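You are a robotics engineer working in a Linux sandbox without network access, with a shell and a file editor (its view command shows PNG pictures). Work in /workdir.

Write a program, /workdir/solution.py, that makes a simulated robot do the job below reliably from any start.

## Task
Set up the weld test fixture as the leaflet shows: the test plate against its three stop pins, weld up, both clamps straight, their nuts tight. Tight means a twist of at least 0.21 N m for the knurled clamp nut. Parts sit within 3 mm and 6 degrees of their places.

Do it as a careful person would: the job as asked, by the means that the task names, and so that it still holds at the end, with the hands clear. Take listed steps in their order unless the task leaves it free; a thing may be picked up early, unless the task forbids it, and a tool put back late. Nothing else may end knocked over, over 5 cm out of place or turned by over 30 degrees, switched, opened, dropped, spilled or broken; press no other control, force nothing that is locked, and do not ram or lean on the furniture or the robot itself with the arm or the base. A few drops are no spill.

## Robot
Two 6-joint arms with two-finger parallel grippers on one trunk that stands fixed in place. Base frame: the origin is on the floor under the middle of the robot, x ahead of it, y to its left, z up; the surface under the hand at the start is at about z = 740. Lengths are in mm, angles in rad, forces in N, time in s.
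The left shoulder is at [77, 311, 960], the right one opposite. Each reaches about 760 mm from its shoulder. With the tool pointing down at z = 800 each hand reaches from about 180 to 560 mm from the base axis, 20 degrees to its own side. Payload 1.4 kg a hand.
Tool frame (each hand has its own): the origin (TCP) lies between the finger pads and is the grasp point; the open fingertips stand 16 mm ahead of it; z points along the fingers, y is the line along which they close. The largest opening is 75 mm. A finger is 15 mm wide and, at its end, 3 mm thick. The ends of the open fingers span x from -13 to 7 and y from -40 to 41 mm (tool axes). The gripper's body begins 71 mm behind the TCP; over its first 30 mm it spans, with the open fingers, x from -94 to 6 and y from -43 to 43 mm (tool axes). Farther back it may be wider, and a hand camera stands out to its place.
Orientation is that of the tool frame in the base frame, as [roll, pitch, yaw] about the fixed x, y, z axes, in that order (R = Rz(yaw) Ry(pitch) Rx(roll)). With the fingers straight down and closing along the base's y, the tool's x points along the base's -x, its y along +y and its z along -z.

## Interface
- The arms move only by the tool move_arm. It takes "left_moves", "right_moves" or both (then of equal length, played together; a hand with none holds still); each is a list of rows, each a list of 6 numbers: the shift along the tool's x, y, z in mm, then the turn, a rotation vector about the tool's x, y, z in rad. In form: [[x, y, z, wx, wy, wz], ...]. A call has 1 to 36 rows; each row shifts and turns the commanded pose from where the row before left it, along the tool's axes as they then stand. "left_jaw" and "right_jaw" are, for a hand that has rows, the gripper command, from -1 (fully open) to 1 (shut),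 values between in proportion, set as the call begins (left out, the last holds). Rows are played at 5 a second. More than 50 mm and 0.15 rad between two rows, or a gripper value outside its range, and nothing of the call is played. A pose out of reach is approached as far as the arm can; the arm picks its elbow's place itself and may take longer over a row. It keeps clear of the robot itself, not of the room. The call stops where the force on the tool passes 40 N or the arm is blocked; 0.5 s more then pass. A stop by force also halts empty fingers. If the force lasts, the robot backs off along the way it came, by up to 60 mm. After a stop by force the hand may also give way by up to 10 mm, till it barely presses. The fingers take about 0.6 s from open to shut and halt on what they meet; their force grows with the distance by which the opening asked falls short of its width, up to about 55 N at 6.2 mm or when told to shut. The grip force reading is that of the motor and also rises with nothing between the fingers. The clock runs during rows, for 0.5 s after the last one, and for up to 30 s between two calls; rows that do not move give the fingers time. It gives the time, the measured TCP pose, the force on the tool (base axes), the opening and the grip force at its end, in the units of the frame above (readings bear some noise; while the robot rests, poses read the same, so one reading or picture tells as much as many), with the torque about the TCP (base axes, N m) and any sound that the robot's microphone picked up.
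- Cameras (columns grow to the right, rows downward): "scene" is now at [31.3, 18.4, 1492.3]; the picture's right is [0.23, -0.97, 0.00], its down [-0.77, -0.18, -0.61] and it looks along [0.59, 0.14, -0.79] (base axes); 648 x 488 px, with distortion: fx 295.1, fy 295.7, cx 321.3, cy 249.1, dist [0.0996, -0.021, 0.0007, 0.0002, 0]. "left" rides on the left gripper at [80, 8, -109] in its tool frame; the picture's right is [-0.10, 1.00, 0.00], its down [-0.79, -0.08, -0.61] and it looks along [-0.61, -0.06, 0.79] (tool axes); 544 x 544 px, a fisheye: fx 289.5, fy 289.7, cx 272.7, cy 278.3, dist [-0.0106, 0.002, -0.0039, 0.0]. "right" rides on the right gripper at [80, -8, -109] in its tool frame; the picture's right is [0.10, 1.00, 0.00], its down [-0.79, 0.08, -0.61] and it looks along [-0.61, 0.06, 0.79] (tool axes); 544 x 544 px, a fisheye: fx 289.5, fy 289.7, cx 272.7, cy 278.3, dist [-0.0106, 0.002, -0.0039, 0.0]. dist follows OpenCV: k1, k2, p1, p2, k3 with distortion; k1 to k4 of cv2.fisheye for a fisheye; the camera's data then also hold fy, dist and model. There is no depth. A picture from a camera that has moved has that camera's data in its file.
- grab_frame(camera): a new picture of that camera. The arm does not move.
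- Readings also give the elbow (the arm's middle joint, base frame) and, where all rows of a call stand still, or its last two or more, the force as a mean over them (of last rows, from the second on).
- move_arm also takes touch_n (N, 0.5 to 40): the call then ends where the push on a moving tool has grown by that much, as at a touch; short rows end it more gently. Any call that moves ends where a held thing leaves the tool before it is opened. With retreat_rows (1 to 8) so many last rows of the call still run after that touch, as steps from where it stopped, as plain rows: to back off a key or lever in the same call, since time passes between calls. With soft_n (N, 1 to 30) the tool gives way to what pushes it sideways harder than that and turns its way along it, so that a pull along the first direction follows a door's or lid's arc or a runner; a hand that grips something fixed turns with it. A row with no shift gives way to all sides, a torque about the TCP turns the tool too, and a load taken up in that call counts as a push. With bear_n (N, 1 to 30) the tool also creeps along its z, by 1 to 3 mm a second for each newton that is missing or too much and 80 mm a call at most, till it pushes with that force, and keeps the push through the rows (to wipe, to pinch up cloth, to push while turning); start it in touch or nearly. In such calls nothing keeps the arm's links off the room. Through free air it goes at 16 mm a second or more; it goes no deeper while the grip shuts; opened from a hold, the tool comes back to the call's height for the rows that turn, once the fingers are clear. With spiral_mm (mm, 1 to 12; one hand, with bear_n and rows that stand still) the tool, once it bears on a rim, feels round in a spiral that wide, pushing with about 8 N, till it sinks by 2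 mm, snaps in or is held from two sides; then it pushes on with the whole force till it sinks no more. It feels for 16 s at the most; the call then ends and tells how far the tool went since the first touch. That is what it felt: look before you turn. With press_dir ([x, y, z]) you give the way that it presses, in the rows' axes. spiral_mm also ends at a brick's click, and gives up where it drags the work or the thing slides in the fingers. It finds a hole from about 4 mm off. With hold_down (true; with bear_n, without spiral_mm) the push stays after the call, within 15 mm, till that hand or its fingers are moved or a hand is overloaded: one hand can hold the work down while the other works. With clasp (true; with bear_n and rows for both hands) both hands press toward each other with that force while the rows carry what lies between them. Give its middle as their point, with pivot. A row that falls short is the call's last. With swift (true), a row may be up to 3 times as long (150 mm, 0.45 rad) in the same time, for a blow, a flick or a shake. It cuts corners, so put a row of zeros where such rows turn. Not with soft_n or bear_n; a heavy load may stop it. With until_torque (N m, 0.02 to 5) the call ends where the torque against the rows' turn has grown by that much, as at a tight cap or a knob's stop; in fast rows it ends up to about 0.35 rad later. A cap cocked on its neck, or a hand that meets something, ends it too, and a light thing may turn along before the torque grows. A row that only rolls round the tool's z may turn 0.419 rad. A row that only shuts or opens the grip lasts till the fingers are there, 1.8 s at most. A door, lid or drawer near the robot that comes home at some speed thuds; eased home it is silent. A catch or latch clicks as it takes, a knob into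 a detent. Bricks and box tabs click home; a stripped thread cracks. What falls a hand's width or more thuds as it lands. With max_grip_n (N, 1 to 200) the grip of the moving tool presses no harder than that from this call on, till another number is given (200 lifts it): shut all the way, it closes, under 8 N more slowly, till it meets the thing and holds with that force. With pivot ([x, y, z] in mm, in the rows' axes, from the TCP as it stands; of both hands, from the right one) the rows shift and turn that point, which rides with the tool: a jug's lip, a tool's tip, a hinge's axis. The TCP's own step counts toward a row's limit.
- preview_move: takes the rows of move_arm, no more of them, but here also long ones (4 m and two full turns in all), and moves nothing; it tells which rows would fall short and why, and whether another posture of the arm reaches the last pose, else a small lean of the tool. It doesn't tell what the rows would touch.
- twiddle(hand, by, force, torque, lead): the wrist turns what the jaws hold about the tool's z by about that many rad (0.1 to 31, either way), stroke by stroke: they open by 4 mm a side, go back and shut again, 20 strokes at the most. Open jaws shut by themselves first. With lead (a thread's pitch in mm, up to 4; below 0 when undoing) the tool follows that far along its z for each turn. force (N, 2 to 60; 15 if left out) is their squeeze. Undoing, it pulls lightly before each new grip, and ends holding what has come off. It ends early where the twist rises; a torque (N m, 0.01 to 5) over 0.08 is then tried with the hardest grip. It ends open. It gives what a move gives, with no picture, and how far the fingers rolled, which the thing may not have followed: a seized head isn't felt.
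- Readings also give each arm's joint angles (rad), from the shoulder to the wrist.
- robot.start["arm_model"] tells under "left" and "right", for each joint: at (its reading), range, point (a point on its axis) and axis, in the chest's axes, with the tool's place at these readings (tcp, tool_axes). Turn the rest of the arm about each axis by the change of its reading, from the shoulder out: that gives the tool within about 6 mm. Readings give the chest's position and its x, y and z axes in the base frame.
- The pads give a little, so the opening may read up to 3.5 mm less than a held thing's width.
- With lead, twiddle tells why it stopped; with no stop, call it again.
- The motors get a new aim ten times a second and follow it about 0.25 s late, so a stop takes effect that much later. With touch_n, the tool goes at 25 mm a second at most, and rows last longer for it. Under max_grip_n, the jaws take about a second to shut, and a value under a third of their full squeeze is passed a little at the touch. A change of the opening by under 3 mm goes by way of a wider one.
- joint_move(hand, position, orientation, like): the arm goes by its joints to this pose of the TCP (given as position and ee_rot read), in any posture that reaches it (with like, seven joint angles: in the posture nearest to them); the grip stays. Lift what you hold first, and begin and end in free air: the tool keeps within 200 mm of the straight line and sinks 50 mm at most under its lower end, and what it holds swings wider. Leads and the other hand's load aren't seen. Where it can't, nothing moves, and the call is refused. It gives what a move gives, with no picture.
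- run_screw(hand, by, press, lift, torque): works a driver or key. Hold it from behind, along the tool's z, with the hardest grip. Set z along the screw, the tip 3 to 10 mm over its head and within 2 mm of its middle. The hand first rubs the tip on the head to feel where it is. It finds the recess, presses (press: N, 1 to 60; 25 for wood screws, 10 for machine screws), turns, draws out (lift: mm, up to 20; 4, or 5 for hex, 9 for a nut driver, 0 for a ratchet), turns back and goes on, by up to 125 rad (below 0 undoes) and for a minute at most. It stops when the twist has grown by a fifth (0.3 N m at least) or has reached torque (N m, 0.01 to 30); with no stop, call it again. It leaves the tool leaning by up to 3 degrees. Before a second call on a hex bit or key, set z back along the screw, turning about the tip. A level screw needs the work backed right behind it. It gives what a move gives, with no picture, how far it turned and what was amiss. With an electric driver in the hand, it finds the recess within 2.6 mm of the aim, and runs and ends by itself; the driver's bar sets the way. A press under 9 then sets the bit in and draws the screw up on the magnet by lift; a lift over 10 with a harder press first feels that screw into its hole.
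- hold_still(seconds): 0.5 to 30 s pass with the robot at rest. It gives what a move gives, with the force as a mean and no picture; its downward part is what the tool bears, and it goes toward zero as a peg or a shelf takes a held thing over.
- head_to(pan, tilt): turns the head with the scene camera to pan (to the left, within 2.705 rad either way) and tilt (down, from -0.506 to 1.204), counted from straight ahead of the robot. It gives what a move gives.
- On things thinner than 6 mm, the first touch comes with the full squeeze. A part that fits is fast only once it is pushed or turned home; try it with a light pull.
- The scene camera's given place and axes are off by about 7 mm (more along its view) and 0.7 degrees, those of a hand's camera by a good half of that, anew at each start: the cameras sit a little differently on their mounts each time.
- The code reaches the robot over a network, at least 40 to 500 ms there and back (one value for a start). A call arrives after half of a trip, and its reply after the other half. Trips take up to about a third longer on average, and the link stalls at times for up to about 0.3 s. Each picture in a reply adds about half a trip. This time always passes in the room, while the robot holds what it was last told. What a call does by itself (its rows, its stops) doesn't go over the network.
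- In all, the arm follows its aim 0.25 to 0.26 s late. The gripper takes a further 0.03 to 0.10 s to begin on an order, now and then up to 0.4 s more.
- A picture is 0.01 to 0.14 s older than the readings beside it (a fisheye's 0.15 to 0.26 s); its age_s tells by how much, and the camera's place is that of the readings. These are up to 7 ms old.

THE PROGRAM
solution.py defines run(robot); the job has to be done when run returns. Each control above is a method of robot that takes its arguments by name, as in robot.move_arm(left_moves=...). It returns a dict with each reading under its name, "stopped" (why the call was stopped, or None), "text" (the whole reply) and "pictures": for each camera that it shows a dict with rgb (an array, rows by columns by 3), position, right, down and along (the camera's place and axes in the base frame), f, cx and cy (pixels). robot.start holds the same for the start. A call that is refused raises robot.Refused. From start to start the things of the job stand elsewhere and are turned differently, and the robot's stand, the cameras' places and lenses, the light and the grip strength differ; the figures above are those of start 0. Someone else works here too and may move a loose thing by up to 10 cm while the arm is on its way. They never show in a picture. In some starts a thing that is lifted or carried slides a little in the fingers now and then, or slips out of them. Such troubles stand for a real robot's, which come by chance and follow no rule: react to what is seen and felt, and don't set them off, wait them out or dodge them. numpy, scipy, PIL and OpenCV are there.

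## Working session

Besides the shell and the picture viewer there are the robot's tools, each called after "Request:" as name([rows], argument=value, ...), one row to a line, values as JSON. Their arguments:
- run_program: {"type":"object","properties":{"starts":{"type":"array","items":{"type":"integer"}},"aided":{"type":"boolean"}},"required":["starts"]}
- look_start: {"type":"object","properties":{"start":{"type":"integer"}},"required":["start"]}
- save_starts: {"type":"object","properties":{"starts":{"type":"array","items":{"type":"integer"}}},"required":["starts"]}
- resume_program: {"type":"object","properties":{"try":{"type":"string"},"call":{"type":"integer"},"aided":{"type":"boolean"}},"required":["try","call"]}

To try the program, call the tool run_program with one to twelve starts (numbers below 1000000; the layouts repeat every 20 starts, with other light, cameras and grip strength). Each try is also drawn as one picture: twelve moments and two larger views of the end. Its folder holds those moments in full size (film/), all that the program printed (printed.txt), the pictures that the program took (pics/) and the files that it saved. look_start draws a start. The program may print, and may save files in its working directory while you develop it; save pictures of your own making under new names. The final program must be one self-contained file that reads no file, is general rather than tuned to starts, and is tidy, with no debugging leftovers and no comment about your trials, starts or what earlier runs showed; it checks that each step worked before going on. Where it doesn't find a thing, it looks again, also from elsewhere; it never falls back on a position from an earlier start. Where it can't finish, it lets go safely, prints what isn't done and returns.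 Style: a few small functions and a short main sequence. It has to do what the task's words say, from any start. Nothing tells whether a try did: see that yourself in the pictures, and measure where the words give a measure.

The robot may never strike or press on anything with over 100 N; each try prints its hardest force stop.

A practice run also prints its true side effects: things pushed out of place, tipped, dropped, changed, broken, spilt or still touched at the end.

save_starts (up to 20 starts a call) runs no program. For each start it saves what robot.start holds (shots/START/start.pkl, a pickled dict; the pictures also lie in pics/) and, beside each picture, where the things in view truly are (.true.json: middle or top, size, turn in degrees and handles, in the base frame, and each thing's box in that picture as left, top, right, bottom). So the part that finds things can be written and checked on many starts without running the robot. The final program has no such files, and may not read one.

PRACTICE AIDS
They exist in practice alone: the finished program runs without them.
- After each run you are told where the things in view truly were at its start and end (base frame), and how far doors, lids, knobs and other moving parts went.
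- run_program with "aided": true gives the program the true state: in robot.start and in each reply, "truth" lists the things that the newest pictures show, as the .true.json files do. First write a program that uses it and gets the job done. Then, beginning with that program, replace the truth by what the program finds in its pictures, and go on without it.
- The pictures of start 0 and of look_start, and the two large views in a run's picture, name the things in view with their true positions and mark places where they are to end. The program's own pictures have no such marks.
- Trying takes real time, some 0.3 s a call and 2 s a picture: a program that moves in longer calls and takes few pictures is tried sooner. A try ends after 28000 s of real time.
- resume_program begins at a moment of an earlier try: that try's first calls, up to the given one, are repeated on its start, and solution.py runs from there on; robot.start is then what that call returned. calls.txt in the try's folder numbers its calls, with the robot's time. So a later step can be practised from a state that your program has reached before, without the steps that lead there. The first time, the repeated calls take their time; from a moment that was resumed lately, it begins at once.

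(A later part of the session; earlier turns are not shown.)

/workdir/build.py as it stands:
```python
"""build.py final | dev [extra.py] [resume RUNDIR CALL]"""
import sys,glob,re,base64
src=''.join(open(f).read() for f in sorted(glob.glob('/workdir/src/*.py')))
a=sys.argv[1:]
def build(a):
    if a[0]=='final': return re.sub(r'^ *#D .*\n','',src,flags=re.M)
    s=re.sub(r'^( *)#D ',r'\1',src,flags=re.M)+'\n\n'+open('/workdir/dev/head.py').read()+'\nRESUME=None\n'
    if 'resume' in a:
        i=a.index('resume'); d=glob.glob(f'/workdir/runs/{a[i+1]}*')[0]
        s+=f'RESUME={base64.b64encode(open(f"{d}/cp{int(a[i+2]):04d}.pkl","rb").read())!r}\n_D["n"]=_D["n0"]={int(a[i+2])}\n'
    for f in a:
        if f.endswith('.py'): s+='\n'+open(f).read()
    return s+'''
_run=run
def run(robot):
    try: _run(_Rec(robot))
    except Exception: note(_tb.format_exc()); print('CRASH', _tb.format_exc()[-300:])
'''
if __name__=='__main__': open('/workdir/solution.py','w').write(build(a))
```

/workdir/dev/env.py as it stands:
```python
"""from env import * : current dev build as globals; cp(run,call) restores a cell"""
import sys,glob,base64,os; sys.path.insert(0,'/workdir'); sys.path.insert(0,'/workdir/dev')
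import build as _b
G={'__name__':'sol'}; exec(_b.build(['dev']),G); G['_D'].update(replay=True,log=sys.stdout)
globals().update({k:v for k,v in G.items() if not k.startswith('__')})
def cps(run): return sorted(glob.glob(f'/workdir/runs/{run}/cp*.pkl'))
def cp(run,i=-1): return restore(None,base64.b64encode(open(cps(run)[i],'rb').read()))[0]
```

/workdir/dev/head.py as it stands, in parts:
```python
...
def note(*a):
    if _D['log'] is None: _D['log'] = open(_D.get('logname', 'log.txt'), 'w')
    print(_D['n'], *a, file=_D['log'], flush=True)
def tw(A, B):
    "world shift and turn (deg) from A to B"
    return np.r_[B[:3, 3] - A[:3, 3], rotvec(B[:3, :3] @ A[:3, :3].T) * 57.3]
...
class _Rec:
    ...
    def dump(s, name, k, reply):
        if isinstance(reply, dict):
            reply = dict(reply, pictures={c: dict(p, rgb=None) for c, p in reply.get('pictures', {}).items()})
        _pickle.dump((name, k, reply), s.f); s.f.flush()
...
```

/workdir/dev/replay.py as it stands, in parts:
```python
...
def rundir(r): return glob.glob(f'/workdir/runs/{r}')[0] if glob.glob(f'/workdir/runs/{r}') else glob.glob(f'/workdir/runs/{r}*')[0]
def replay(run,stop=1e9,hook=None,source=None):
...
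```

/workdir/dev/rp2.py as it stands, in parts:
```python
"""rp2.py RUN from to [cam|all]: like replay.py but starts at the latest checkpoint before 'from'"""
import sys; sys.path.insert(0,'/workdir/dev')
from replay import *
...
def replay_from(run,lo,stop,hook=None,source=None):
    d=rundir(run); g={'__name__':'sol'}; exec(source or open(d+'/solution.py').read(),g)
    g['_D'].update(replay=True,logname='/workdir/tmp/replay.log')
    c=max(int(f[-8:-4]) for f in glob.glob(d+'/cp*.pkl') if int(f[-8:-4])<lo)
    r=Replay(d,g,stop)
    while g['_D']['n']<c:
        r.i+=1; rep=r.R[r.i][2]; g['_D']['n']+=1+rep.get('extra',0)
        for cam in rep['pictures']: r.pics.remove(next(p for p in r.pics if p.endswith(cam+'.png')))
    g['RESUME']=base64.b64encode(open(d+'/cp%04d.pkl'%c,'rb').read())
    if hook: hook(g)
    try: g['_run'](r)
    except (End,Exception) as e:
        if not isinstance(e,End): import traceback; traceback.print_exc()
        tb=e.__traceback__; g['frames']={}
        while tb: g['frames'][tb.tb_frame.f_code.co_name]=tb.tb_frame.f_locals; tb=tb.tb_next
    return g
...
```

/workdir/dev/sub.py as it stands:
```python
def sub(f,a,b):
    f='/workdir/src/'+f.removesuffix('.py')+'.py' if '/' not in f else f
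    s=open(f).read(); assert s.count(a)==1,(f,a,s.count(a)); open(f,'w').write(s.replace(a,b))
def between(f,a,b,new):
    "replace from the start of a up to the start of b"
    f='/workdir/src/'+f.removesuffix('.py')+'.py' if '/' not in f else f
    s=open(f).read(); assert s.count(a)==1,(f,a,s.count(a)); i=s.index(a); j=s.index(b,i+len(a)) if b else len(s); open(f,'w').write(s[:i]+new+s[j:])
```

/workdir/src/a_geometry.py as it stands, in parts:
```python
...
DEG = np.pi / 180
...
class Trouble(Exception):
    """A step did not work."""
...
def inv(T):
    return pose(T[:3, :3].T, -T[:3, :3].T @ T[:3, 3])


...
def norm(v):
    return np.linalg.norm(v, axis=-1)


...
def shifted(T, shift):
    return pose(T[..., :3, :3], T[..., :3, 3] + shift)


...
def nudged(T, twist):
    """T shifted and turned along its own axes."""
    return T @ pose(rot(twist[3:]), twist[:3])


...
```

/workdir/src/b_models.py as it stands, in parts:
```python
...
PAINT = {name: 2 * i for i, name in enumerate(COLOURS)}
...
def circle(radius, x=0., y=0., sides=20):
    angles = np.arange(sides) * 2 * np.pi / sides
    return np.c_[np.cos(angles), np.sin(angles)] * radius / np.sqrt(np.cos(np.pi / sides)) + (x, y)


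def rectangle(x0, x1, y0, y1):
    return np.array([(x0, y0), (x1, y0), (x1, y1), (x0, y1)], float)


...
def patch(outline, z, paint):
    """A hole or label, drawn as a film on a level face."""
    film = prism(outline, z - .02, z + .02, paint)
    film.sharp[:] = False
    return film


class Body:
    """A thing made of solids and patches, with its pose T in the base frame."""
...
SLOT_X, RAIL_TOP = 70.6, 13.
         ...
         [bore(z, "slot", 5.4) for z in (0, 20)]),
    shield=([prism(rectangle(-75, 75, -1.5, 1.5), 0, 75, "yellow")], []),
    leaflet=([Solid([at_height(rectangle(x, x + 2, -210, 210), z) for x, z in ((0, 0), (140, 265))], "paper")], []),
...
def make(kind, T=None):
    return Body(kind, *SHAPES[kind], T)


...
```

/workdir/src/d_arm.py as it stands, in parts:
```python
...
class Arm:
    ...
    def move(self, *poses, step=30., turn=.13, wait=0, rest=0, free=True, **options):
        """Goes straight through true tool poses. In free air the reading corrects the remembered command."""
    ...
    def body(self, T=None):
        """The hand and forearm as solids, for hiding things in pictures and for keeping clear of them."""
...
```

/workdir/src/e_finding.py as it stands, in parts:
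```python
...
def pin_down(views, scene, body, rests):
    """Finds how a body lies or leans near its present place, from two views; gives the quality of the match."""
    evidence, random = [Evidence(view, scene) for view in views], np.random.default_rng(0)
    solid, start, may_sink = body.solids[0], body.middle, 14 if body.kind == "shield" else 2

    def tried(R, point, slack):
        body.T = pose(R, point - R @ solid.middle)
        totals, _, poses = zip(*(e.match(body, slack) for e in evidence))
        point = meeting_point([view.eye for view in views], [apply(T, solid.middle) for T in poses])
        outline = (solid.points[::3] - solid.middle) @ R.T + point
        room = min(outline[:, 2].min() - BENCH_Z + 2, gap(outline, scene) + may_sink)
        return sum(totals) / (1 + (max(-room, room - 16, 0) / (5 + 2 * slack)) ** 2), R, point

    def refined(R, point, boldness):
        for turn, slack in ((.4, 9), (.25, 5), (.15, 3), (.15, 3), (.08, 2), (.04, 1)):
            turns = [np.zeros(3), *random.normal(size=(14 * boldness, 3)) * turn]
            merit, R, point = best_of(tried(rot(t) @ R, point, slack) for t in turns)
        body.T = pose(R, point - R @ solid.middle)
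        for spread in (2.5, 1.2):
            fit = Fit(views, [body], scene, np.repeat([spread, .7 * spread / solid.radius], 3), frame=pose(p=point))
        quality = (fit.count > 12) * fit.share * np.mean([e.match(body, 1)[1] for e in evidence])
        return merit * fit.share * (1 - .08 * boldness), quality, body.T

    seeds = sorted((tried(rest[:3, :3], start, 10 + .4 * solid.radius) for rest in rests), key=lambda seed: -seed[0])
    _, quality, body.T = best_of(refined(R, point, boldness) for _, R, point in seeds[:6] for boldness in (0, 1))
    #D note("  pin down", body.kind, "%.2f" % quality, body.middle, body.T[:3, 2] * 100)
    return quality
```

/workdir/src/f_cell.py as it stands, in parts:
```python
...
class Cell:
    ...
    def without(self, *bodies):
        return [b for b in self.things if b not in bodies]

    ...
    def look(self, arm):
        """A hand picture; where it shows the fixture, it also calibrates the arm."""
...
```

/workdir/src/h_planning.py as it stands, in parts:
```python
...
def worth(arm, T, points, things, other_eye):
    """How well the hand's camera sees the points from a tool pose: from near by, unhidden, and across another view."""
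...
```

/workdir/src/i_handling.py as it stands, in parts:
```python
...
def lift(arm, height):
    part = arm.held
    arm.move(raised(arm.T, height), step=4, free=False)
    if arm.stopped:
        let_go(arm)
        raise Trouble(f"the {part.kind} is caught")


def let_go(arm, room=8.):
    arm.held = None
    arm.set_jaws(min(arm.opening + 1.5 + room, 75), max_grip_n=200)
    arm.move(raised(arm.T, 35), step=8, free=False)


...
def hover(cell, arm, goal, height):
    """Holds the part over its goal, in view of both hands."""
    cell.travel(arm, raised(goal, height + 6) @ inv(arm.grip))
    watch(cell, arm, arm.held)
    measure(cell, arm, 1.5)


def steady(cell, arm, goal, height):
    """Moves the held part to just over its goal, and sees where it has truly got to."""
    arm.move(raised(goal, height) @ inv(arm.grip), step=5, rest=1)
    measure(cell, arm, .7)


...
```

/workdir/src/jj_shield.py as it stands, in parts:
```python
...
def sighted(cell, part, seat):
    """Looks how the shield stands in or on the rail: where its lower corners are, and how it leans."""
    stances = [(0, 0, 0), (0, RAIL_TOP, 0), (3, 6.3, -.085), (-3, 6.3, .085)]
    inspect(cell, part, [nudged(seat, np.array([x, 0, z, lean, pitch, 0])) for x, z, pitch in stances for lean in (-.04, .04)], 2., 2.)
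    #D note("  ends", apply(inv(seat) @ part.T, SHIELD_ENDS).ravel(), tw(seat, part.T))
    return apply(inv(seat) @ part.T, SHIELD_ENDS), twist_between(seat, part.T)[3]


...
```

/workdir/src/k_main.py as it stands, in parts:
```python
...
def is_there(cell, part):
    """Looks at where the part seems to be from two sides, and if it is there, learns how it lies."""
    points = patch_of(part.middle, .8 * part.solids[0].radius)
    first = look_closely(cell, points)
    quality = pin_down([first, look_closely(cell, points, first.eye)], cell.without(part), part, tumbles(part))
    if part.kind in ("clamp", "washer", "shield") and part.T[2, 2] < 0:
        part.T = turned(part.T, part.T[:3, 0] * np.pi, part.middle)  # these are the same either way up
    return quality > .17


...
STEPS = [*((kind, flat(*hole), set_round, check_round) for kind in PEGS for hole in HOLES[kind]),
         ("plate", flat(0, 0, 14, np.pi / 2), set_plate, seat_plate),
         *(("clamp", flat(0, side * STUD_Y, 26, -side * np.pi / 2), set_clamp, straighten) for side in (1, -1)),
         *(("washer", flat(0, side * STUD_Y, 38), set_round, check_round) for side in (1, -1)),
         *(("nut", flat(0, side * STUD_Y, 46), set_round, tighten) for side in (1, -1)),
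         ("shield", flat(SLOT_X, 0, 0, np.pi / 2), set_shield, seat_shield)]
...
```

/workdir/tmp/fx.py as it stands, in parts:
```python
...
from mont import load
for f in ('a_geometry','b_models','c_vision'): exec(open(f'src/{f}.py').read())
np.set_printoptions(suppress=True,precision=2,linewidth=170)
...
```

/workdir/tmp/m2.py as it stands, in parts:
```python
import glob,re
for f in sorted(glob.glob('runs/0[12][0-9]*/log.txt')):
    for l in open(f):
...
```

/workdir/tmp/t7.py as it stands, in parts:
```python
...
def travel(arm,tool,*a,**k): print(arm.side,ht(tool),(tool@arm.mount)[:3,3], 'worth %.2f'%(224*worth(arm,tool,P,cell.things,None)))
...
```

```bash
cd /workdir && cat dev/cases.py; mkdir -p tmp/ds; cat > dev/harvest.py <<'E'
"""harvest.py RUN... : saves the inputs of pin_down and sighted calls as plain data in tmp/ds"""
import sys; sys.path.insert(0,'/workdir/dev')
from rp2 import *
import re
def plain_body(b): return dict(kind=b.kind,T=b.T.copy(),solids=[dict(s.__dict__) for s in b.solids] if b.kind=='hand' else None)
def plain_view(v): return dict(v.__dict__,rgb=v.rgb.astype(np.uint8),hands=[plain_body(h) for h in v.hands],T=v.T.copy())
for run in sys.argv[1:]:
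    L=open(rundir(run)+'/log.txt').read().split('\n')
    calls=sorted({int(l.split()[0]) for l in L if '  pin down' in l or '  ends' in l})
    cps=sorted(int(f[-8:-4]) for f in glob.glob(rundir(run)+'/cp*.pkl'))
    groups={}
    for c in calls: groups.setdefault(max([k for k in cps if k<c],default=0),[]).append(c)
    def hook(g):
        pd,ins=g['pin_down'],g['inspect']
        def pin_down(views,scene,body,rests):
            d=dict(views=[plain_view(v) for v in views],scene=[plain_body(b) for b in scene],body=plain_body(body))
            d['q']=pd(views,scene,body,rests); d['T']=body.T.copy()
            pickle.dump(d,open('/workdir/tmp/ds/pin_%s_%04d.pkl'%(run,g['_D']['n']),'wb')); return d['q']
        def inspect(cell,part,guesses,spread,rise=0.,views=None):
            if part.kind=='shield':
                views=views or [cell.look(a) for a in cell.arms]
                d=dict(views=[plain_view(v) for v in views],scene=[plain_body(b) for b in cell.without(part)],body=plain_body(part),opening=cell.right.opening)
                pickle.dump(d,open('/workdir/tmp/ds/shield_%s_%04d.pkl'%(run,g['_D']['n']),'wb'))
            return ins(cell,part,guesses,spread,rise,views) if views else ins(cell,part,guesses,spread,rise)
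        g.update(pin_down=pin_down,inspect=inspect)
    if run[:3] in('018','019'): replay(run,max(calls,default=0),hook)
    else:
        for k,cs in groups.items(): replay_from(run,cs[0],cs[-1],hook)
    print(run,len(calls),len(glob.glob(f'/workdir/tmp/ds/*_{run}_*')),flush=True)
E
export OMP_NUM_THREADS=1 OPENBLAS_NUM_THREADS=1
(ls runs | grep -E "^020"; ls runs | grep -E "^01[128]") | timeout 3000 xargs -P2 -n1 python3 dev/harvest.py > tmp/harvest.log 2>&1 &
sleep 240; cat tmp/harvest.log
```

```text
"""cases.py RUN... : stores each picture's calibrated view and the scene known then. load(run) rebuilds them with the present src."""
import sys; sys.path.insert(0,'/workdir/dev')
from replay import *
import replay as _r
def extract(run):
    out={}; last={}
    pic0=_r.Replay.pic
    def pic(s,c):
        last['p']=next(p for p in s.pics if p.endswith(c+'.png')); return pic0(s,c)
    _r.Replay.pic=pic
    def hook(g):
        for name in ('look','scene_picture'):
            def w(cell,*a,f=getattr(g['Cell'],name),**k):
                v=f(cell,*a,**k)
                out[g['_D']['n']]=dict(path=last['p'],view={k:x for k,x in vars(v).items() if k not in('rgb','hands')},
                    arms=[(a.T,a.opening,a.mount) for a in cell.arms],things=[(b.kind,b.T) for b in cell.things])
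                return v
            setattr(g['Cell'],name,w)
    replay(run,hook=hook); _r.Replay.pic=pic0
    pickle.dump(out,open(f'/workdir/tmp/cases/{run}.pkl','wb'))
def load(g,run,n):
    c=pickle.load(open(f'/workdir/tmp/cases/{run}.pkl','rb'))[n]
    v=object.__new__(g['View']); vars(v).update(c['view']); v.rgb=cv2.imread(c['path'])[...,::-1].astype(np.float32)
    cell=g['Cell'](type('r',(),dict(start=pickle.load(open('/workdir/shots/0/start.pkl','rb')))))
    for a,(a.T,a.opening,a.mount) in zip(cell.arms,c['arms']): pass
    v.hands=[a.body() for a in (cell.arms[::-1] if c['path'].endswith('right.png') else cell.arms)]
    cell.things=[g['make'](k,T) for k,T in c['things']]
    cell.fixture=next((b for b in cell.things if b.kind=='fixture'),None)
    return cell,v
def source():
    import build
    g={'__name__':'sol'}; exec(build.build(['dev']),g); g['_D'].update(replay=True,logname='/workdir/tmp/case.log'); return g
def overlay(g,v,b,size=250,w=None,text=''):
    p=v.project(b.edges(v.eye)[0]); lo,hi=p.min(0),p.max(0); c=(lo+hi)/2; w=w or max((hi-lo).max()*1.7,50); sc=size/w
    M=np.array([[sc,0,size/2-c[0]*sc],[0,sc,size/2-c[1]*sc]]); im=cv2.warpAffine((v.rgb.clip(0)/255)**.75*255,M,(size,size),flags=cv2.INTER_CUBIC).clip(0,255).astype(np.uint8)
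    for q in p: cv2.circle(im,tuple(np.round((M@np.r_[q,1])*16).astype(int)),12,(255,0,255),-1,cv2.LINE_AA,4)
    im=np.ascontiguousarray(im[::-1,::-1] if v.fisheye else im); cv2.putText(im,text,(3,14),0,.45,(255,255,0),1); return im
if __name__=='__main__':
    for r in sys.argv[1:]: extract(r)
Trying again: the nut is not where it was.
020_start61 11 11
Trying again: the washer is not where it was.
020_start60 9 9
020_start63 9 9
020_start64 8 8
Trying again: the button is not where it was.
Trying again: the button is not to be found.
Trying again: the button is not to be found.
Trying again: the button is not to be found.
Trying again: the button is not to be found.
Stopped: the button could not be set. Not done: button, pin, pin, pin, post, post, plate, clamp, clamp, washer, washer, nut, nut, shield
020_start62 8 8
Trying again: the clamp does not go in.
Trying again: the clamp is not where it was.
020_start65 11 11
Trying again: the clamp is not where it was.
020_start66 6 6
Trying again: the clamp is not where it was.
020_start67 9 9
020_start69 9 9
```

```bash
cd /workdir && python3 - <<'E'
import sys; sys.path.insert(0,'dev')
from sub import *
between('i_handling','def mate(cell','def inspect(','''STAR = [np.zeros(2), *circle(1.6, sides=5)[[0, 2, 4, 1, 3]], *circle(2.8, sides=7)[[0, 2, 4, 6, 1, 3, 5]]]


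def rub(arm, goal, level, depth):
    """Presses the held part toward a depth and slides it to and fro over its goal until it has sunk below a level."""
    aim = np.zeros(2)
    for target in STAR:
        for _ in range(3):
            arm.move(shifted(goal, (*aim, depth)) @ inv(arm.grip), step=2.5, free=False)
            offset = arm.held.T[:3, 3] - goal[:3, 3]
            #D note("  rub", level, aim, tw(goal, arm.held.T), arm.force)
            if offset[2] < level:
                return True
            aim = np.clip(aim + np.clip(target - offset[:2], -2, 2), -7, 7)
            if norm(target - offset[:2]) < .8:
                break
    return False


def mate(cell, arm, goal, entry):
    """Fits the held part into its hole or over its stud, which it meets at a height over the goal, and pushes it home."""
    part = arm.held
    hover(cell, arm, goal, entry + 4)
    for _ in range(5):
        steady(cell, arm, goal, entry + 4)
        #D note("  hover", tw(goal, part.T), arm.force)
        if rub(arm, goal, entry - 1.7, entry - 6) and rub(arm, goal, 4, -2):
            let_go(arm)
            part.T = goal
            return
        lift(arm, goal[2, 3] + entry + 3 - part.T[2, 3])
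    raise Trouble(f"the {part.kind} does not go in")


''')
between('h_planning','    best = max(np.flatnonzero(fine)',None,'''    eye = (worker.T @ worker.mount)[:3, 3]
    ranked = sorted(np.flatnonzero(fine), key=lambda i: -(1 if i else 1.25) * worth(helper, tools[i], points, things + hands[:1], eye))
    #D note("  watch", ranked[:3], fine.sum())
    for i in itertools.takewhile(bool, ranked[:20]):  # those that are better than staying
        with contextlib.suppress(Trouble):
            return cell.travel(helper, tools[i], 75, make_way=False)


''')
E
tail -c 300 src/h_planning.py | cat -A | tail -4; sleep 400; grep -E "^0" tmp/harvest.log | tr '\n' ';'
```

```text
        with contextlib.suppress(Trouble):$
            return cell.travel(helper, tools[i], 75, make_way=False)$
$
$
020_start61 11 11;020_start60 9 9;020_start63 9 9;020_start64 8 8;020_start62 8 8;020_start65 11 11;020_start66 6 6;020_start67 9 9;020_start69 9 9;020_start78 6 6;020_start76 7 7;020_start79 10 10;011_start10 7 7;011_start12 8 8;011_start11 14 14;011_start16 6 6;011_start14 8 8;011_start17 4 4;
```

```bash
cd /workdir && cat > dev/ds.py <<'E'
"""from ds import * : current build + loaders of harvested cases"""
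from env import *
import pickle
from replay import sheet
from cases import overlay
def body_of(d):
    if d['kind']!='hand': return make(d['kind'],d['T'].copy())
    S=[object.__new__(Solid) for _ in d['solids']]
    for s,x in zip(S,d['solids']): vars(s).update(x); s.paint=PAINT['hand']
    return Body('hand',S,T=d['T'])
def load(f):
    d=pickle.load(open(f,'rb')); V=[]
    for x in d['views']:
        v=object.__new__(View); vars(v).update(x); v.rgb=v.rgb.astype(np.float32); v.hands=[body_of(h) for h in x['hands']]; V.append(v)
    return V,[body_of(b) for b in d['scene']],body_of(d['body']),d
E
cat > tmp/s1.py <<'E'
import sys; sys.path.insert(0,'dev')
from ds import *
G['note']=lambda *a:None
last=None
for f in sorted(glob.glob('tmp/ds/shield_%s*'%sys.argv[1])):
    V,S,b,d=load(f); fx=next(x for x in S if x.kind=='fixture'); seat=fx.T@STEPS[-1][1]
    cell=type('c',(),dict(things=S+[b],arms=[0,1],look=lambda i:V[i],without=lambda *x:S))
    sh=[]; r0=G['refit']
    def rf(*a,**k):
        r=r0(*a,**k); sh.append(r); return r
    G['refit']=rf
    try: ends,lean=sighted(cell,b,seat)
    except Lost: ends,lean=np.zeros((2,3)),np.nan
    G['refit']=r0
    if f[14:25]!=last: print(); last=f[14:25]
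    print(f[14:-4],'op %4.1f'%d['opening'],'lean %5.1f'%(lean/DEG),tw(seat,b.T),np.round(np.array(sh)*100).astype(int))
E
export OMP_NUM_THREADS=1 OPENBLAS_NUM_THREADS=1; time python3 tmp/s1.py 020 > tmp/s1_old.txt; cat tmp/s1_old.txt
```

```text
020_start60_0941 op 15.4 lean  -0.7 [ 1.3 -0.4 -2.   0.5 -0.7 -0.2] [84 85 47 54 81 86 81 86]
020_start60_0943 op 15.4 lean  -0.5 [ 1.2 -0.4 -2.   0.5 -0.5 -0.3] [86 83 48 49 78 82 86 83]
020_start60_0948 op 35.2 lean  -5.2 [ 0.9 -1.2 -1.8 -0.2 -5.2 -0.1] [86 83 55  0 74 60 55 85]
020_start60_0958 op 15.4 lean   1.8 [ 0.4 -0.8 -1.3  0.1  1.8 -0.2] [90 89 48 49  0 46 89 88]
020_start60_0962 op 15.4 lean   0.6 [ 0.6 -0.6 -1.4  0.3  0.6 -0.3] [80 86 48 57 49 90 80 80]
020_start60_0967 op 35.2 lean  -0.1 [ 0.2 -0.7 -0.7 -0.  -0.1 -0.2] [78 78 54 55 83 79 76 79]

020_start61_0903 op 10.5 lean  -5.0 [ 0.8 -0.5 -1.  -0.1 -5.  -0.3] [76 62 50 46 74  0 72  0]
020_start61_0905 op 10.5 lean  -5.2 [-0.4  0.   0.4  0.4 -5.2  0.7] [71 64 51  0 71  0 72  0]
020_start61_0909 op 10.5 lean  -2.5 [-0.3  0.1  0.   0.4 -2.5  0.6] [76 72 55 50 75 49 76 76]
020_start61_0913 op 10.5 lean  -1.0 [ 0.8 -0.6 -1.  -0.3 -1.  -0.2] [82 83 58 54 74 48 84 72]
020_start61_0918 op 30.4 lean  -4.7 [ 0.1 -0.4 -0.9 -0.1 -4.7 -0.1] [83 85 58  0 83  0 83  0]
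020_start61_0928 op 10.3 lean  -3.6 [ 0.5 -0.6 -1.  -0.1 -3.6 -0.2] [74 74 52 48  0  0 77 72]
020_start61_0932 op 10.3 lean  -1.8 [ 0.6 -0.5 -1.1 -0.1 -1.8 -0.2] [76 79 58 49 72  0 74 76]
020_start61_0936 op 10.3 lean   0.3 [ 0.5 -0.5 -1.  -0.1  0.3 -0.2] [71 82 61 58 74 50 75 72]
020_start61_0941 op 29.4 lean   0.1 [ 0.2 -0.4 -0.7 -0.1  0.1 -0.2] [83 83 55 56 82 82 82 70]

020_start63_0849 op  8.5 lean  -2.1 [ 0.5  0.7 -3.7 -0.2 -2.1 -0.8] [72 66 60 53  0  0 48  0]
020_start63_0851 op  8.5 lean  -2.2 [ 0.3  0.6 -3.6 -0.2 -2.2 -0.6] [72 69 55 53  0  0  0  0]
020_start63_0855 op  8.5 lean  -0.8 [ 0.6  0.8 -2.9 -0.  -0.8 -0.5] [81 80 64 50 54 54 51 75]
020_start63_0860 op 27.8 lean  -3.6 [-0.   0.6 -3.1  0.1 -3.6  0.1] [78 75 46 47 51  0 46  0]
020_start63_0871 op  8.5 lean  -1.2 [ 0.2  0.7 -2.9 -0.1 -1.2 -0.6] [70 70 59 53 49 48 66  0]
020_start63_0875 op  8.5 lean  -1.0 [ 0.3  0.9 -2.9 -0.  -1.  -0.6] [72 77 59 60 48 48 56 55]
020_start63_0880 op 27.4 lean  -3.8 [ 0.3  0.4 -2.5 -0.  -3.8 -0. ] [72 69 49 49 52 47 53 60]
020_start63_0888 op  7.0 lean   1.1 [ 0.7  0.8 -2.9 -0.   1.1 -0.4] [78 77  0 52 54  0 65  0]
020_start63_0893 op 26.3 lean   0.5 [ 1.8  0.9 -2.4 -0.   0.5 -0.7] [80 77  0  0 52  0 55 54]

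020_start64_0838 op  8.8 lean  -3.0 [ 0.4  0.4 -2.2  1.2 -3.   0. ] [57 51 52  0  0  0  0  0]
020_start64_0840 op  8.8 lean  -2.2 [-0.1  0.1 -2.3  1.2 -2.3  0.1] [56 60  0  0  0  0  0  0]
020_start64_0844 op  8.8 lean  -1.4 [ 0.1  0.1 -2.2  1.1 -1.4 -0.3] [58 53 49  0  0  0  0  0]
020_start64_0848 op  8.8 lean   0.9 [ 0.2  0.5 -1.7  1.   0.9 -0.5] [46 60  0  0  0  0  0  0]
020_start64_0853 op 28.7 lean  -5.2 [-0.2  0.6 -1.9  1.3 -5.2  0.6] [64  0 46  0 50  0  0  0]
020_start64_0864 op  9.1 lean   0.5 [-0.8  0.3 -1.8  1.   0.5 -0.3] [54 55  0  0  0  0  0  0]
020_start64_0869 op 28.3 lean  -0.1 [-0.4  0.4 -1.8  1.2 -0.1 -0.3] [56 56  0  0  0  0  0  0]

020_start65_1051 op  8.8 lean   6.0 [-0.3  0.4 -0.6  0.3  6.  -0.3] [47 64 45 51 48  0  0 57]
020_start65_1053 op  8.8 lean   6.0 [-0.4  0.3 -0.6  0.2  6.  -0.3] [50 69  0 57  0 45  0 53]
020_start65_1057 op  8.8 lean   5.8 [ 0.2  0.4 -0.8  0.1  5.8 -0.8] [ 0 53  0  0  0 45  0 46]
020_start65_1061 op  8.8 lean   3.2 [ 0.2  1.2 -0.9  1.   3.2 -1.1] [57 50 47 52 46  0  0  0]
020_start65_1065 op  8.8 lean   0.6 [ 0.4  0.  12.6  0.   0.6  0.2] [49 45 54 48  0 46 52  0]
020_start65_1070 op  9.8 lean  -0.2 [ 0.3 -0.2 12.7 -0.3 -0.2 -0.2] [55 49 58 46  0 46  0  0]
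020_start65_1075 op 10.8 lean   1.5 [ 0.   2.5 -0.9  1.   1.5  0. ] [56 56 54 51 46 49  0  0]
020_start65_1080 op 30.8 lean   1.4 [ 0.3  2.7 -0.9  1.   1.4 -0.5] [51 56 53 50 49 52  0  0]

020_start66_0893 op  8.8 lean  -1.3 [-0.1 -0.3 -2.6  0.1 -1.3  0.1] [69 69 54  0  0 62 57 64]
020_start66_0895 op  8.8 lean  -2.1 [ 0.3 -0.4 -2.4  0.1 -2.1  0.1] [68 71 54  0  0 61 62 68]
020_start66_0899 op  8.8 lean  -0.1 [ 0.1 -0.9 -0.2 -0.3 -0.1  0.1] [66 64 48 49 45 64 67 64]
020_start66_0904 op 28.8 lean  -0.2 [ 0.5 -0.2 -0.4 -0.2 -0.2  0. ] [67 70 46 48 59 70 60 70]

020_start67_0954 op  8.7 lean  -1.7 [ 1.6 -0.3 -1.4 -0.1 -1.7 -0.1] [56 49  0  0  0  0  0  0]
020_start67_0956 op  8.7 lean  -2.1 [ 1.9 -0.  -3.3  0.2 -2.1 -0.1] [60 52  0  0  0  0  0  0]
020_start67_0960 op  8.7 lean  -0.5 [-0.1 -0.1 -1.   0.1 -0.5 -0.4] [55 57  0  0  0  0  0  0]
020_start67_0965 op 28.7 lean  -5.5 [ 1.1 -0.  -3.   0.3 -5.5 -0.1] [65 54 49  0 46  0 45  0]
020_start67_0976 op  7.2 lean  -1.2 [-0.3 -0.2 -0.8  0.1 -1.2 -0.4] [54 52  0  0  0  0  0  0]
020_start67_0980 op  7.2 lean   0.3 [ 0.3 -0.1 -1.   0.   0.3 -0. ] [57 57  0  0  0  0  0  0]
020_start67_0985 op 26.4 lean  -1.3 [-1.4  0.4 -4.3  0.4 -1.3  0.4] [55 57 49  0  0  0  0  0]

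020_start69_0943 op 11.5 lean   0.1 [ 0.7 -0.6 -1.9 -0.1  0.1 -0.2] [81 80 53 56 66 73 78 78]
020_start69_0945 op 11.5 lean   0.0 [ 0.7 -0.3 -1.9 -0.1  0.  -0.2] [80 80 54 55 62 73 77 77]
020_start69_0950 op 31.4 lean  -4.9 [ 0.4  0.4 -0.2  0.2 -4.9 -0.1] [71 66 59 51 72  0 72 71]
020_start69_0961 op 11.5 lean  -0.9 [ 1.  -0.4 -1.8 -0.1 -0.9 -0.2] [80 75 53 56 74 75  0 74]
020_start69_0966 op 31.4 lean  -4.5 [ 0.1 -1.2 -1.2 -1.  -4.5 -0.2] [67 59 55  0 67  0 49 72]
020_start69_0976 op 11.5 lean  -2.3 [ 0.3 -0.5 -1.9 -0.  -2.3 -0.2] [76 76 50 48 68 69 73 73]
020_start69_0980 op 11.5 lean   0.1 [ 0.3 -0.5 -1.9 -0.2  0.1 -0.3] [80 80 56 50 70 71 74 74]
020_start69_0985 op 31.4 lean   0.5 [ 0.1 -1.  -1.3 -1.   0.5 -0.3] [74 76 49 51 64 72 77 73]

020_start76_0949 op  8.6 lean  -1.8 [ 0.3 -0.2 -2.5  0.3 -1.8  0.1] [78 80 55  0 51 66 54 53]
020_start76_0951 op  8.6 lean  -1.7 [ 0.1 -0.3 -2.5  0.2 -1.7  0.1] [78 79 56  0 49 68 52 47]
020_start76_0955 op  8.6 lean   0.2 [ 0.7 -0.3 -2.6  0.3  0.2 -0. ] [76 77 50 51 52 68 51 54]
020_start76_0960 op 27.7 lean  -0.5 [ 0.9 -0.2 -2.3  0.2 -0.5 -0. ] [79 78 50 46 72 71 61 48]

020_start78_0888 op  8.7 lean  -3.1 [ 0.3 -0.7 -0.6 -0.2 -3.1 -0.1] [76 70 60 57 56 57 53 66]
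020_start78_0890 op  8.7 lean  -3.1 [ 0.4 -0.7 -0.7 -0.2 -3.1 -0.1] [76 73 59 57 62 47 62 62]
020_start78_0894 op  8.7 lean  -1.4 [ 0.8 -0.2 -1.1  0.4 -1.4 -0.2] [80 80 52 52 60 53 70 58]
020_start78_0898 op  8.7 lean  -0.0 [ 0.6 -0.9 -0.6 -0.3 -0.  -0.2] [76 74 50 52 46 59 81 80]
020_start78_0903 op 27.7 lean   0.0 [ 0.3 -0.6 -0.7 -0.3  0.  -0.1] [82 81 47 50 63 65 51 52]

020_start79_0903 op 11.2 lean  -0.7 [ 0.8  1.4 -1.7  1.8 -0.7 -0.1] [63 66  0  0 68 63 60 68]
020_start79_0905 op 11.2 lean  -0.1 [-0.3 -0.6 -1.2  0.3 -0.1 -0.1] [67 66  0  0 62 61 62 61]
020_start79_0910 op 30.4 lean  -5.3 [ 0.1  0.7 -0.9  0.1 -5.3 -0. ] [72 51  0  0 49  0 63 51]
020_start79_0920 op 11.2 lean   1.0 [ 0.4 -1.  -1.  -0.5  1.  -0.1] [68 69  0  0  0  0 76 74]
020_start79_0925 op 30.4 lean  -4.8 [ 0.3 -0.7 -1.2 -0.  -4.8 -0.1] [70 50 48  0 53  0  0 73]
020_start79_0934 op 11.2 lean   2.6 [-0.9  1.2 -1.   0.7  2.6 -0.2] [64 68  0  0  0 74 64 66]
020_start79_0938 op 11.2 lean   0.8 [-1.4 -1.4 -0.4 -0.5  0.8 -0.2] [60 61 46 46  0 66 66 68]
020_start79_0943 op 30.4 lean   0.3 [-1.   0.8 -0.6 -0.   0.3 -0.2] [65 67  0  0  0 67 66 72]
real	1m29.110s
user	0m57.492s
sys	0m0.159s
```

```bash
cd /workdir && python3 - <<'E'
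import sys; sys.path.insert(0,'dev')
from sub import *
sub('b_models','''0, 75, "yellow")], []),''','''0, 75, "yellow")], [patch(rectangle(-75, 75, -1.5, 1.5), RAIL_TOP + .3, "yellow")]),''')
sub('jj_shield','''    stances = [(0, 0, 0), (0, RAIL_TOP, 0), (3, 6.3, -.085), (-3, 6.3, .085)]
    inspect(cell, part, [nudged(seat, np.array([x, 0, z, lean, pitch, 0])) for x, z, pitch in stances for lean in (-.04, .04)], 2., 2.)
''','''    stances = [(0, 0, 0, lean, 0, 0) for lean in (0, -.04, .04, -.085, .085)]
    stances += [(x, 0, z, lean, pitch, 0) for x, z, pitch in ((0, RAIL_TOP, 0), (3, 6.3, -.085), (-3, 6.3, .085)) for lean in (-.04, .04)]
    inspect(cell, part, [nudged(seat, np.array(stance)) for stance in stances], 2., 2.)
''')
E
export OMP_NUM_THREADS=1 OPENBLAS_NUM_THREADS=1; time python3 tmp/s1.py 020 > tmp/s1_new.txt; cut -c10- tmp/s1_new.txt;  grep -E "^0" tmp/harvest.log | wc -l
```

```text
60_0941 op 15.4 lean  -0.8 [ 1.4 -0.4 -2.   0.5 -0.8 -0.2] [77 86 74 85 86 49 51 74 83 78 75]
60_0943 op 15.4 lean   0.2 [ 0.7 -0.7 -1.6  0.2  0.2 -0.2] [86 86 75 85 89 49 50 59 81 74 75]
60_0948 op 35.2 lean  -5.2 [ 0.9 -1.2 -1.8 -0.2 -5.2 -0.1] [76 86 74 69 63 55  0 76 55 68 84]
60_0958 op 15.4 lean   1.6 [ 0.6 -1.2 -1.  -0.5  1.6 -0.3] [86 87 85 68 88 50 51 46 55 87 89]
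60_0962 op 15.4 lean   0.8 [ 0.5 -0.8 -1.4  0.1  0.8 -0.3] [77 79 78 80 86 49 57 50 85 79 85]
60_0967 op 35.2 lean  -0.1 [ 0.4 -0.5 -0.6  0.  -0.1 -0.3] [83 75 84 75 80 54 55 82 85 81 77]

61_0903 op 10.5 lean  -5.7 [ 1.3 -0.5 -0.6 -0.1 -5.7 -0.3] [82 80 47 82  0 51 47 73  0 71  0]
61_0905 op 10.5 lean  -5.7 [ 1.3 -0.6 -0.6 -0.2 -5.7 -0.2] [78 78 45 79  0 53 47 73  0 79  0]
61_0909 op 10.5 lean  -2.5 [ 0.8 -0.5 -0.8 -0.1 -2.5 -0.2] [82 84 83 84 64 57 54 51  0 79 78]
61_0913 op 10.5 lean  -0.7 [ 0.5 -0.6 -1.2 -0.2 -0.7 -0.2] [86 87 86 86 87 57 61 80 80 78 86]
61_0918 op 30.4 lean  -5.8 [ 0.9 -0.5 -0.2 -0.1 -5.8 -0.1] [83 82 57 83  0 59 57 82  0 83  0]
61_0928 op 10.3 lean  -4.2 [ 1.  -0.5 -0.8 -0.1 -4.2 -0.2] [81 81 81 79 59 56 49 46  0 70  0]
61_0932 op 10.3 lean  -1.9 [ 0.6 -0.6 -1.  -0.2 -1.9 -0.2] [84 84 83 79 64 61 59 80 47 84 78]
61_0936 op 10.3 lean   0.5 [ 0.3 -0.6 -1.  -0.2  0.5 -0.2] [86 79 86 68 86 58 58 79 53 78 80]
61_0941 op 29.4 lean   0.2 [ 0.  -0.4 -0.7 -0.1  0.2 -0.1] [84 83 84 84 84 56 57 84 77 67 83]

63_0849 op  8.5 lean  -5.9 [ 2.2  0.7 -2.1  0.2 -5.9  0.2] [68 62 49 68 60 54 55  0  0  0  0]
63_0851 op  8.5 lean  -5.9 [ 2.   0.6 -2.1  0.2 -5.9  0.1] [66 67 61 68 65 52 52  0  0 47 54]
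63_0855 op  8.5 lean  -0.8 [ 0.6  0.7 -2.9 -0.1 -0.8 -0.5] [76 84 83 81 71 66 49 47 53 75 71]
63_0860 op 27.8 lean  -3.6 [-0.1  0.6 -3.1  0.1 -3.6  0.1] [53 78 76 74 52 49 49 50  0 55  0]
63_0871 op  8.5 lean  -2.4 [ 1.9  0.5 -3.  -0.4 -2.4 -0.9] [70 70 66 67 60 57 56 51 54 67 53]
63_0875 op  8.5 lean  -2.2 [ 1.9  0.8 -2.9 -0.1 -2.2 -0.8] [72 70 58 70 58 58 56 48 50 65  0]
63_0880 op 27.4 lean  -2.0 [-2.8  1.1 -2.3  1.  -2.   2.5] [68 65 69 69 61 47 56  0 49  0 47]
63_0888 op  7.0 lean   1.3 [ 0.8  0.7 -3.  -0.1  1.3 -0.5] [67 68 79 77 74 55 51 49 52 69  0]
63_0893 op 26.3 lean   0.6 [ 1.7  0.9 -2.4 -0.   0.6 -0.7] [78 78 77 74 71  0  0 46 54 55 54]

64_0838 op  8.8 lean  -3.9 [ 1.  -0.8 -0.6  0.  -3.9 -0. ] [54 62 55 61 51 52  0  0  0  0  0]
64_0840 op  8.8 lean  -3.9 [ 1.  -1.  -0.6  0.  -3.9  0. ] [58 59 49 59 49 46  0  0  0  0  0]
64_0844 op  8.8 lean  -1.5 [ 0.5 -0.9 -0.9  0.1 -1.5  0. ] [62 59 57 61 52 48 49  0 46  0  0]
64_0848 op  8.8 lean  -0.4 [ 0.2 -0.9 -0.6 -0.  -0.4  0. ] [57 58 52 50 53  0  0  0  0  0 47]
64_0853 op 28.7 lean  -6.7 [ 1.4 -0.6 -0.2  0.2 -6.7  0.5] [50 61 64 64 49 49  0  0  0  0  0]
64_0864 op  9.1 lean  -0.8 [ 0.2 -1.  -0.5 -0.  -0.8 -0.1] [59 61 54 62  0  0  0  0  0  0 50]
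64_0869 op 28.3 lean  -0.4 [ 0.2 -0.8 -0.6  0.  -0.4  0.1] [51 58 51 59 48 45 45  0 46  0  0]

65_1051 op  8.8 lean   5.7 [-1.8  0.4 -0.1  0.5  5.7  0.9] [66 61 69 58 68 50 55 48 48  0 69]
65_1053 op  8.8 lean   5.9 [-2.   0.3 -0.1  0.4  5.9  1. ] [69 66 71 47 70 48 52  0  0 64 71]
65_1057 op  8.8 lean   6.5 [-2.1  0.7 -0.2  0.1  6.5  0.3] [54 50 63 46 64  0 48  0  0 46 59]
65_1061 op  8.8 lean   4.2 [-1.5  1.  -0.1 -0.3  4.2 -0.2] [58 52 62 57 60 52 54  0  0 55  0]
65_1065 op  8.8 lean   1.4 [-0.3  0.1 -0.5 -0.2  1.4  0.1] [57 60 60 61 56 55 50  0 46 61  0]
65_1070 op  9.8 lean  -0.2 [ 0.4 -0.  -0.7 -0.2 -0.2 -0.2] [65 65 64 67 48 57 48  0 45  0 59]
65_1075 op 10.8 lean   2.6 [-0.9  2.1 -0.3 -0.3  2.6 -0.1] [59 57 61 49 58 52 53  0 50 56  0]
65_1080 op 30.8 lean   2.0 [-0.3  2.  -0.6  0.   2.   0.2] [61 60 56 62 56 55 54 56 51  0 45]

66_0893 op  8.8 lean  -1.6 [ 2.5 -1.4 -1.8 -1.3 -1.6 -1.8] [67 69 65 65 63 56 52  0 72 69 72]
66_0895 op  8.8 lean  -2.2 [ 1.5 -0.6 -2.8 -0.2 -2.2 -0.8] [70 72 64 69 66 57 52  0 72  0 68]
66_0899 op  8.8 lean   0.3 [-0.2 -0.4 -0.3  0.   0.3  0.1] [76 64 71 68 59 50 49 48 74 46 46]
66_0904 op 28.8 lean   0.4 [ 0.2 -0.2 -0.5  0.1  0.4  0.2] [76 68 70 67 61 49 48 63 73 73 74]

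67_0954 op  8.7 lean  -1.5 [ 1.4 -0.4 -1.4 -0.2 -1.5 -0.1] [55 53 55 55 55  0  0  0  0  0 45]
67_0956 op  8.7 lean  -1.6 [ 1.1 -0.3 -1.3 -0.1 -1.6 -0.4] [54 55 55 52 54 46  0  0  0  0  0]
67_0960 op  8.7 lean  -1.1 [ 0.7 -0.2 -0.8  0.  -1.1 -0.1] [63 63 62 61 63  0  0  0  0  0  0]
67_0965 op 28.7 lean  -6.1 [ 2.1 -0.4 -0.8 -0.2 -6.1 -0.7] [49 51 54 58  0 54  0 47  0  0  0]
67_0976 op  7.2 lean  -1.5 [ 0.4 -0.  -0.6  0.1 -1.5 -0.1] [58 59 57 61 62 48  0  0  0  0 45]
67_0980 op  7.2 lean  -0.2 [ 0.6 -0.  -0.9  0.1 -0.2 -0. ] [63 64 63 66 65  0  0  0  0  0  0]
67_0985 op 26.4 lean  -4.5 [-0.   0.2 -3.2  0.3 -4.5  0.1] [63 54 59 53  0 51  0 46  0  0  0]

69_0943 op 11.5 lean   0.2 [ 0.6 -0.5 -1.9 -0.1  0.2 -0.2] [81 81 78 81 77 51 53 68 76 75 78]
69_0945 op 11.5 lean   0.2 [ 0.6 -0.3 -1.9 -0.1  0.2 -0.2] [80 80 76 80 71 56 55 79 75 74 76]
69_0950 op 31.4 lean  -5.6 [ 1.   0.2  0.1  0.1 -5.6 -0.2] [78 77 59 75 58 58 50 76  0 68 56]
69_0961 op 11.5 lean  -0.8 [ 1.  -0.1 -1.8 -0.1 -0.8 -0.2] [79 78 79 74 74 52 50 77 77  0 77]
69_0966 op 31.4 lean  -5.3 [ 0.8  0.5 -0.   0.2 -5.3 -0.2] [78 77 53 76 55 52 49 77 60 59 62]
69_0976 op 11.5 lean  -2.7 [ 0.7 -0.5 -1.8 -0.1 -2.7 -0.3] [70 76 72 78 65 51 49 57 64 74 73]
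69_0980 op 11.5 lean   0.1 [ 0.2 -0.6 -1.9 -0.2  0.1 -0.3] [67 79 70 79 79 51 52 72 76 76 78]
69_0985 op 31.4 lean   0.4 [ 0.3 -1.  -1.1 -1.1  0.3 -0.3] [70 74 70 76 75 50 51 74 71 75 77]

76_0949 op  8.6 lean  -2.1 [ 0.6 -0.2 -2.5  0.2 -2.1  0.1] [80 81 72 81 64 59 58 51 72 52 53]
76_0951 op  8.6 lean  -1.8 [ 0.2 -0.3 -2.5  0.2 -1.8  0.1] [79 78 69 77 65 61  0 52 67 52 53]
76_0955 op  8.6 lean   0.2 [ 0.7 -0.3 -2.6  0.3  0.2 -0. ] [77 75 78 73 78 51 52 53 73 62 51]
76_0960 op 27.7 lean  -0.5 [ 0.9 -0.3 -2.3  0.2 -0.5 -0. ] [78 78 78 75 72 51 53 75 72 60 49]

78_0888 op  8.7 lean  -3.6 [ 0.7 -0.6 -0.3 -0.3 -3.6 -0.2] [78 77 60 77 57 61 59 57 58 56 79]
78_0890 op  8.7 lean  -3.8 [ 1.1 -0.6 -0.5 -0.2 -3.8 -0.1] [80 80 72 80 56 60 60 59 56 79 80]
78_0894 op  8.7 lean  -1.4 [ 0.8 -0.6 -0.7 -0.1 -1.4 -0.2] [82 83 82 84 81 54 53 59 59 82 59]
78_0898 op  8.7 lean   0.2 [ 0.5 -0.8 -0.8 -0.2  0.2 -0.2] [84 85 85 85 84 53 54 47 57 62 83]
78_0903 op 27.7 lean  -0.1 [ 0.4 -0.5 -0.7 -0.2 -0.1 -0.1] [79 79 78 81 78 48 52 61 60 45 80]

79_0903 op 11.2 lean  -0.0 [ 0.3  0.2 -0.8 -0.2 -0.  -0. ] [70 68 70 70 69  0  0 70 69 71 70]
79_0905 op 11.2 lean  -0.5 [ 0.3  0.4 -0.9 -0.1 -0.5 -0.1] [73 72 62 68 61  0  0 69 69 67 73]
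79_0910 op 30.4 lean  -6.7 [ 1.6  0.7 -0.5  0.1 -6.7 -0.2] [64 67 49 67 51 49  0 52  0 65  0]
79_0920 op 11.2 lean   1.1 [ 0.4 -0.8 -1.1 -0.3  1.1 -0. ] [69 68 79 68 79  0  0  0  0 77 74]
79_0925 op 30.4 lean  -6.3 [ 1.8  0.3 -0.9  0.1 -6.3 -0.2] [72 68 50 71 52 50  0 59  0 67 54]
79_0934 op 11.2 lean   2.5 [-0.9  0.7 -0.5 -0.1  2.5 -0.2] [76 68 74 77 74  0  0  0 78 73 73]
79_0938 op 11.2 lean   0.4 [-0.7  0.6 -0.2 -0.2  0.4 -0.2] [73 65 74 67 57  0  0  0 73 65 74]
79_0943 op 30.4 lean   0.3 [-0.9  1.  -0.2  0.2  0.3 -0.2] [73 72 72 71 72  0  0  0 76 70 69]
19
real	2m7.396s
user	1m22.116s
sys	0m0.228s
```

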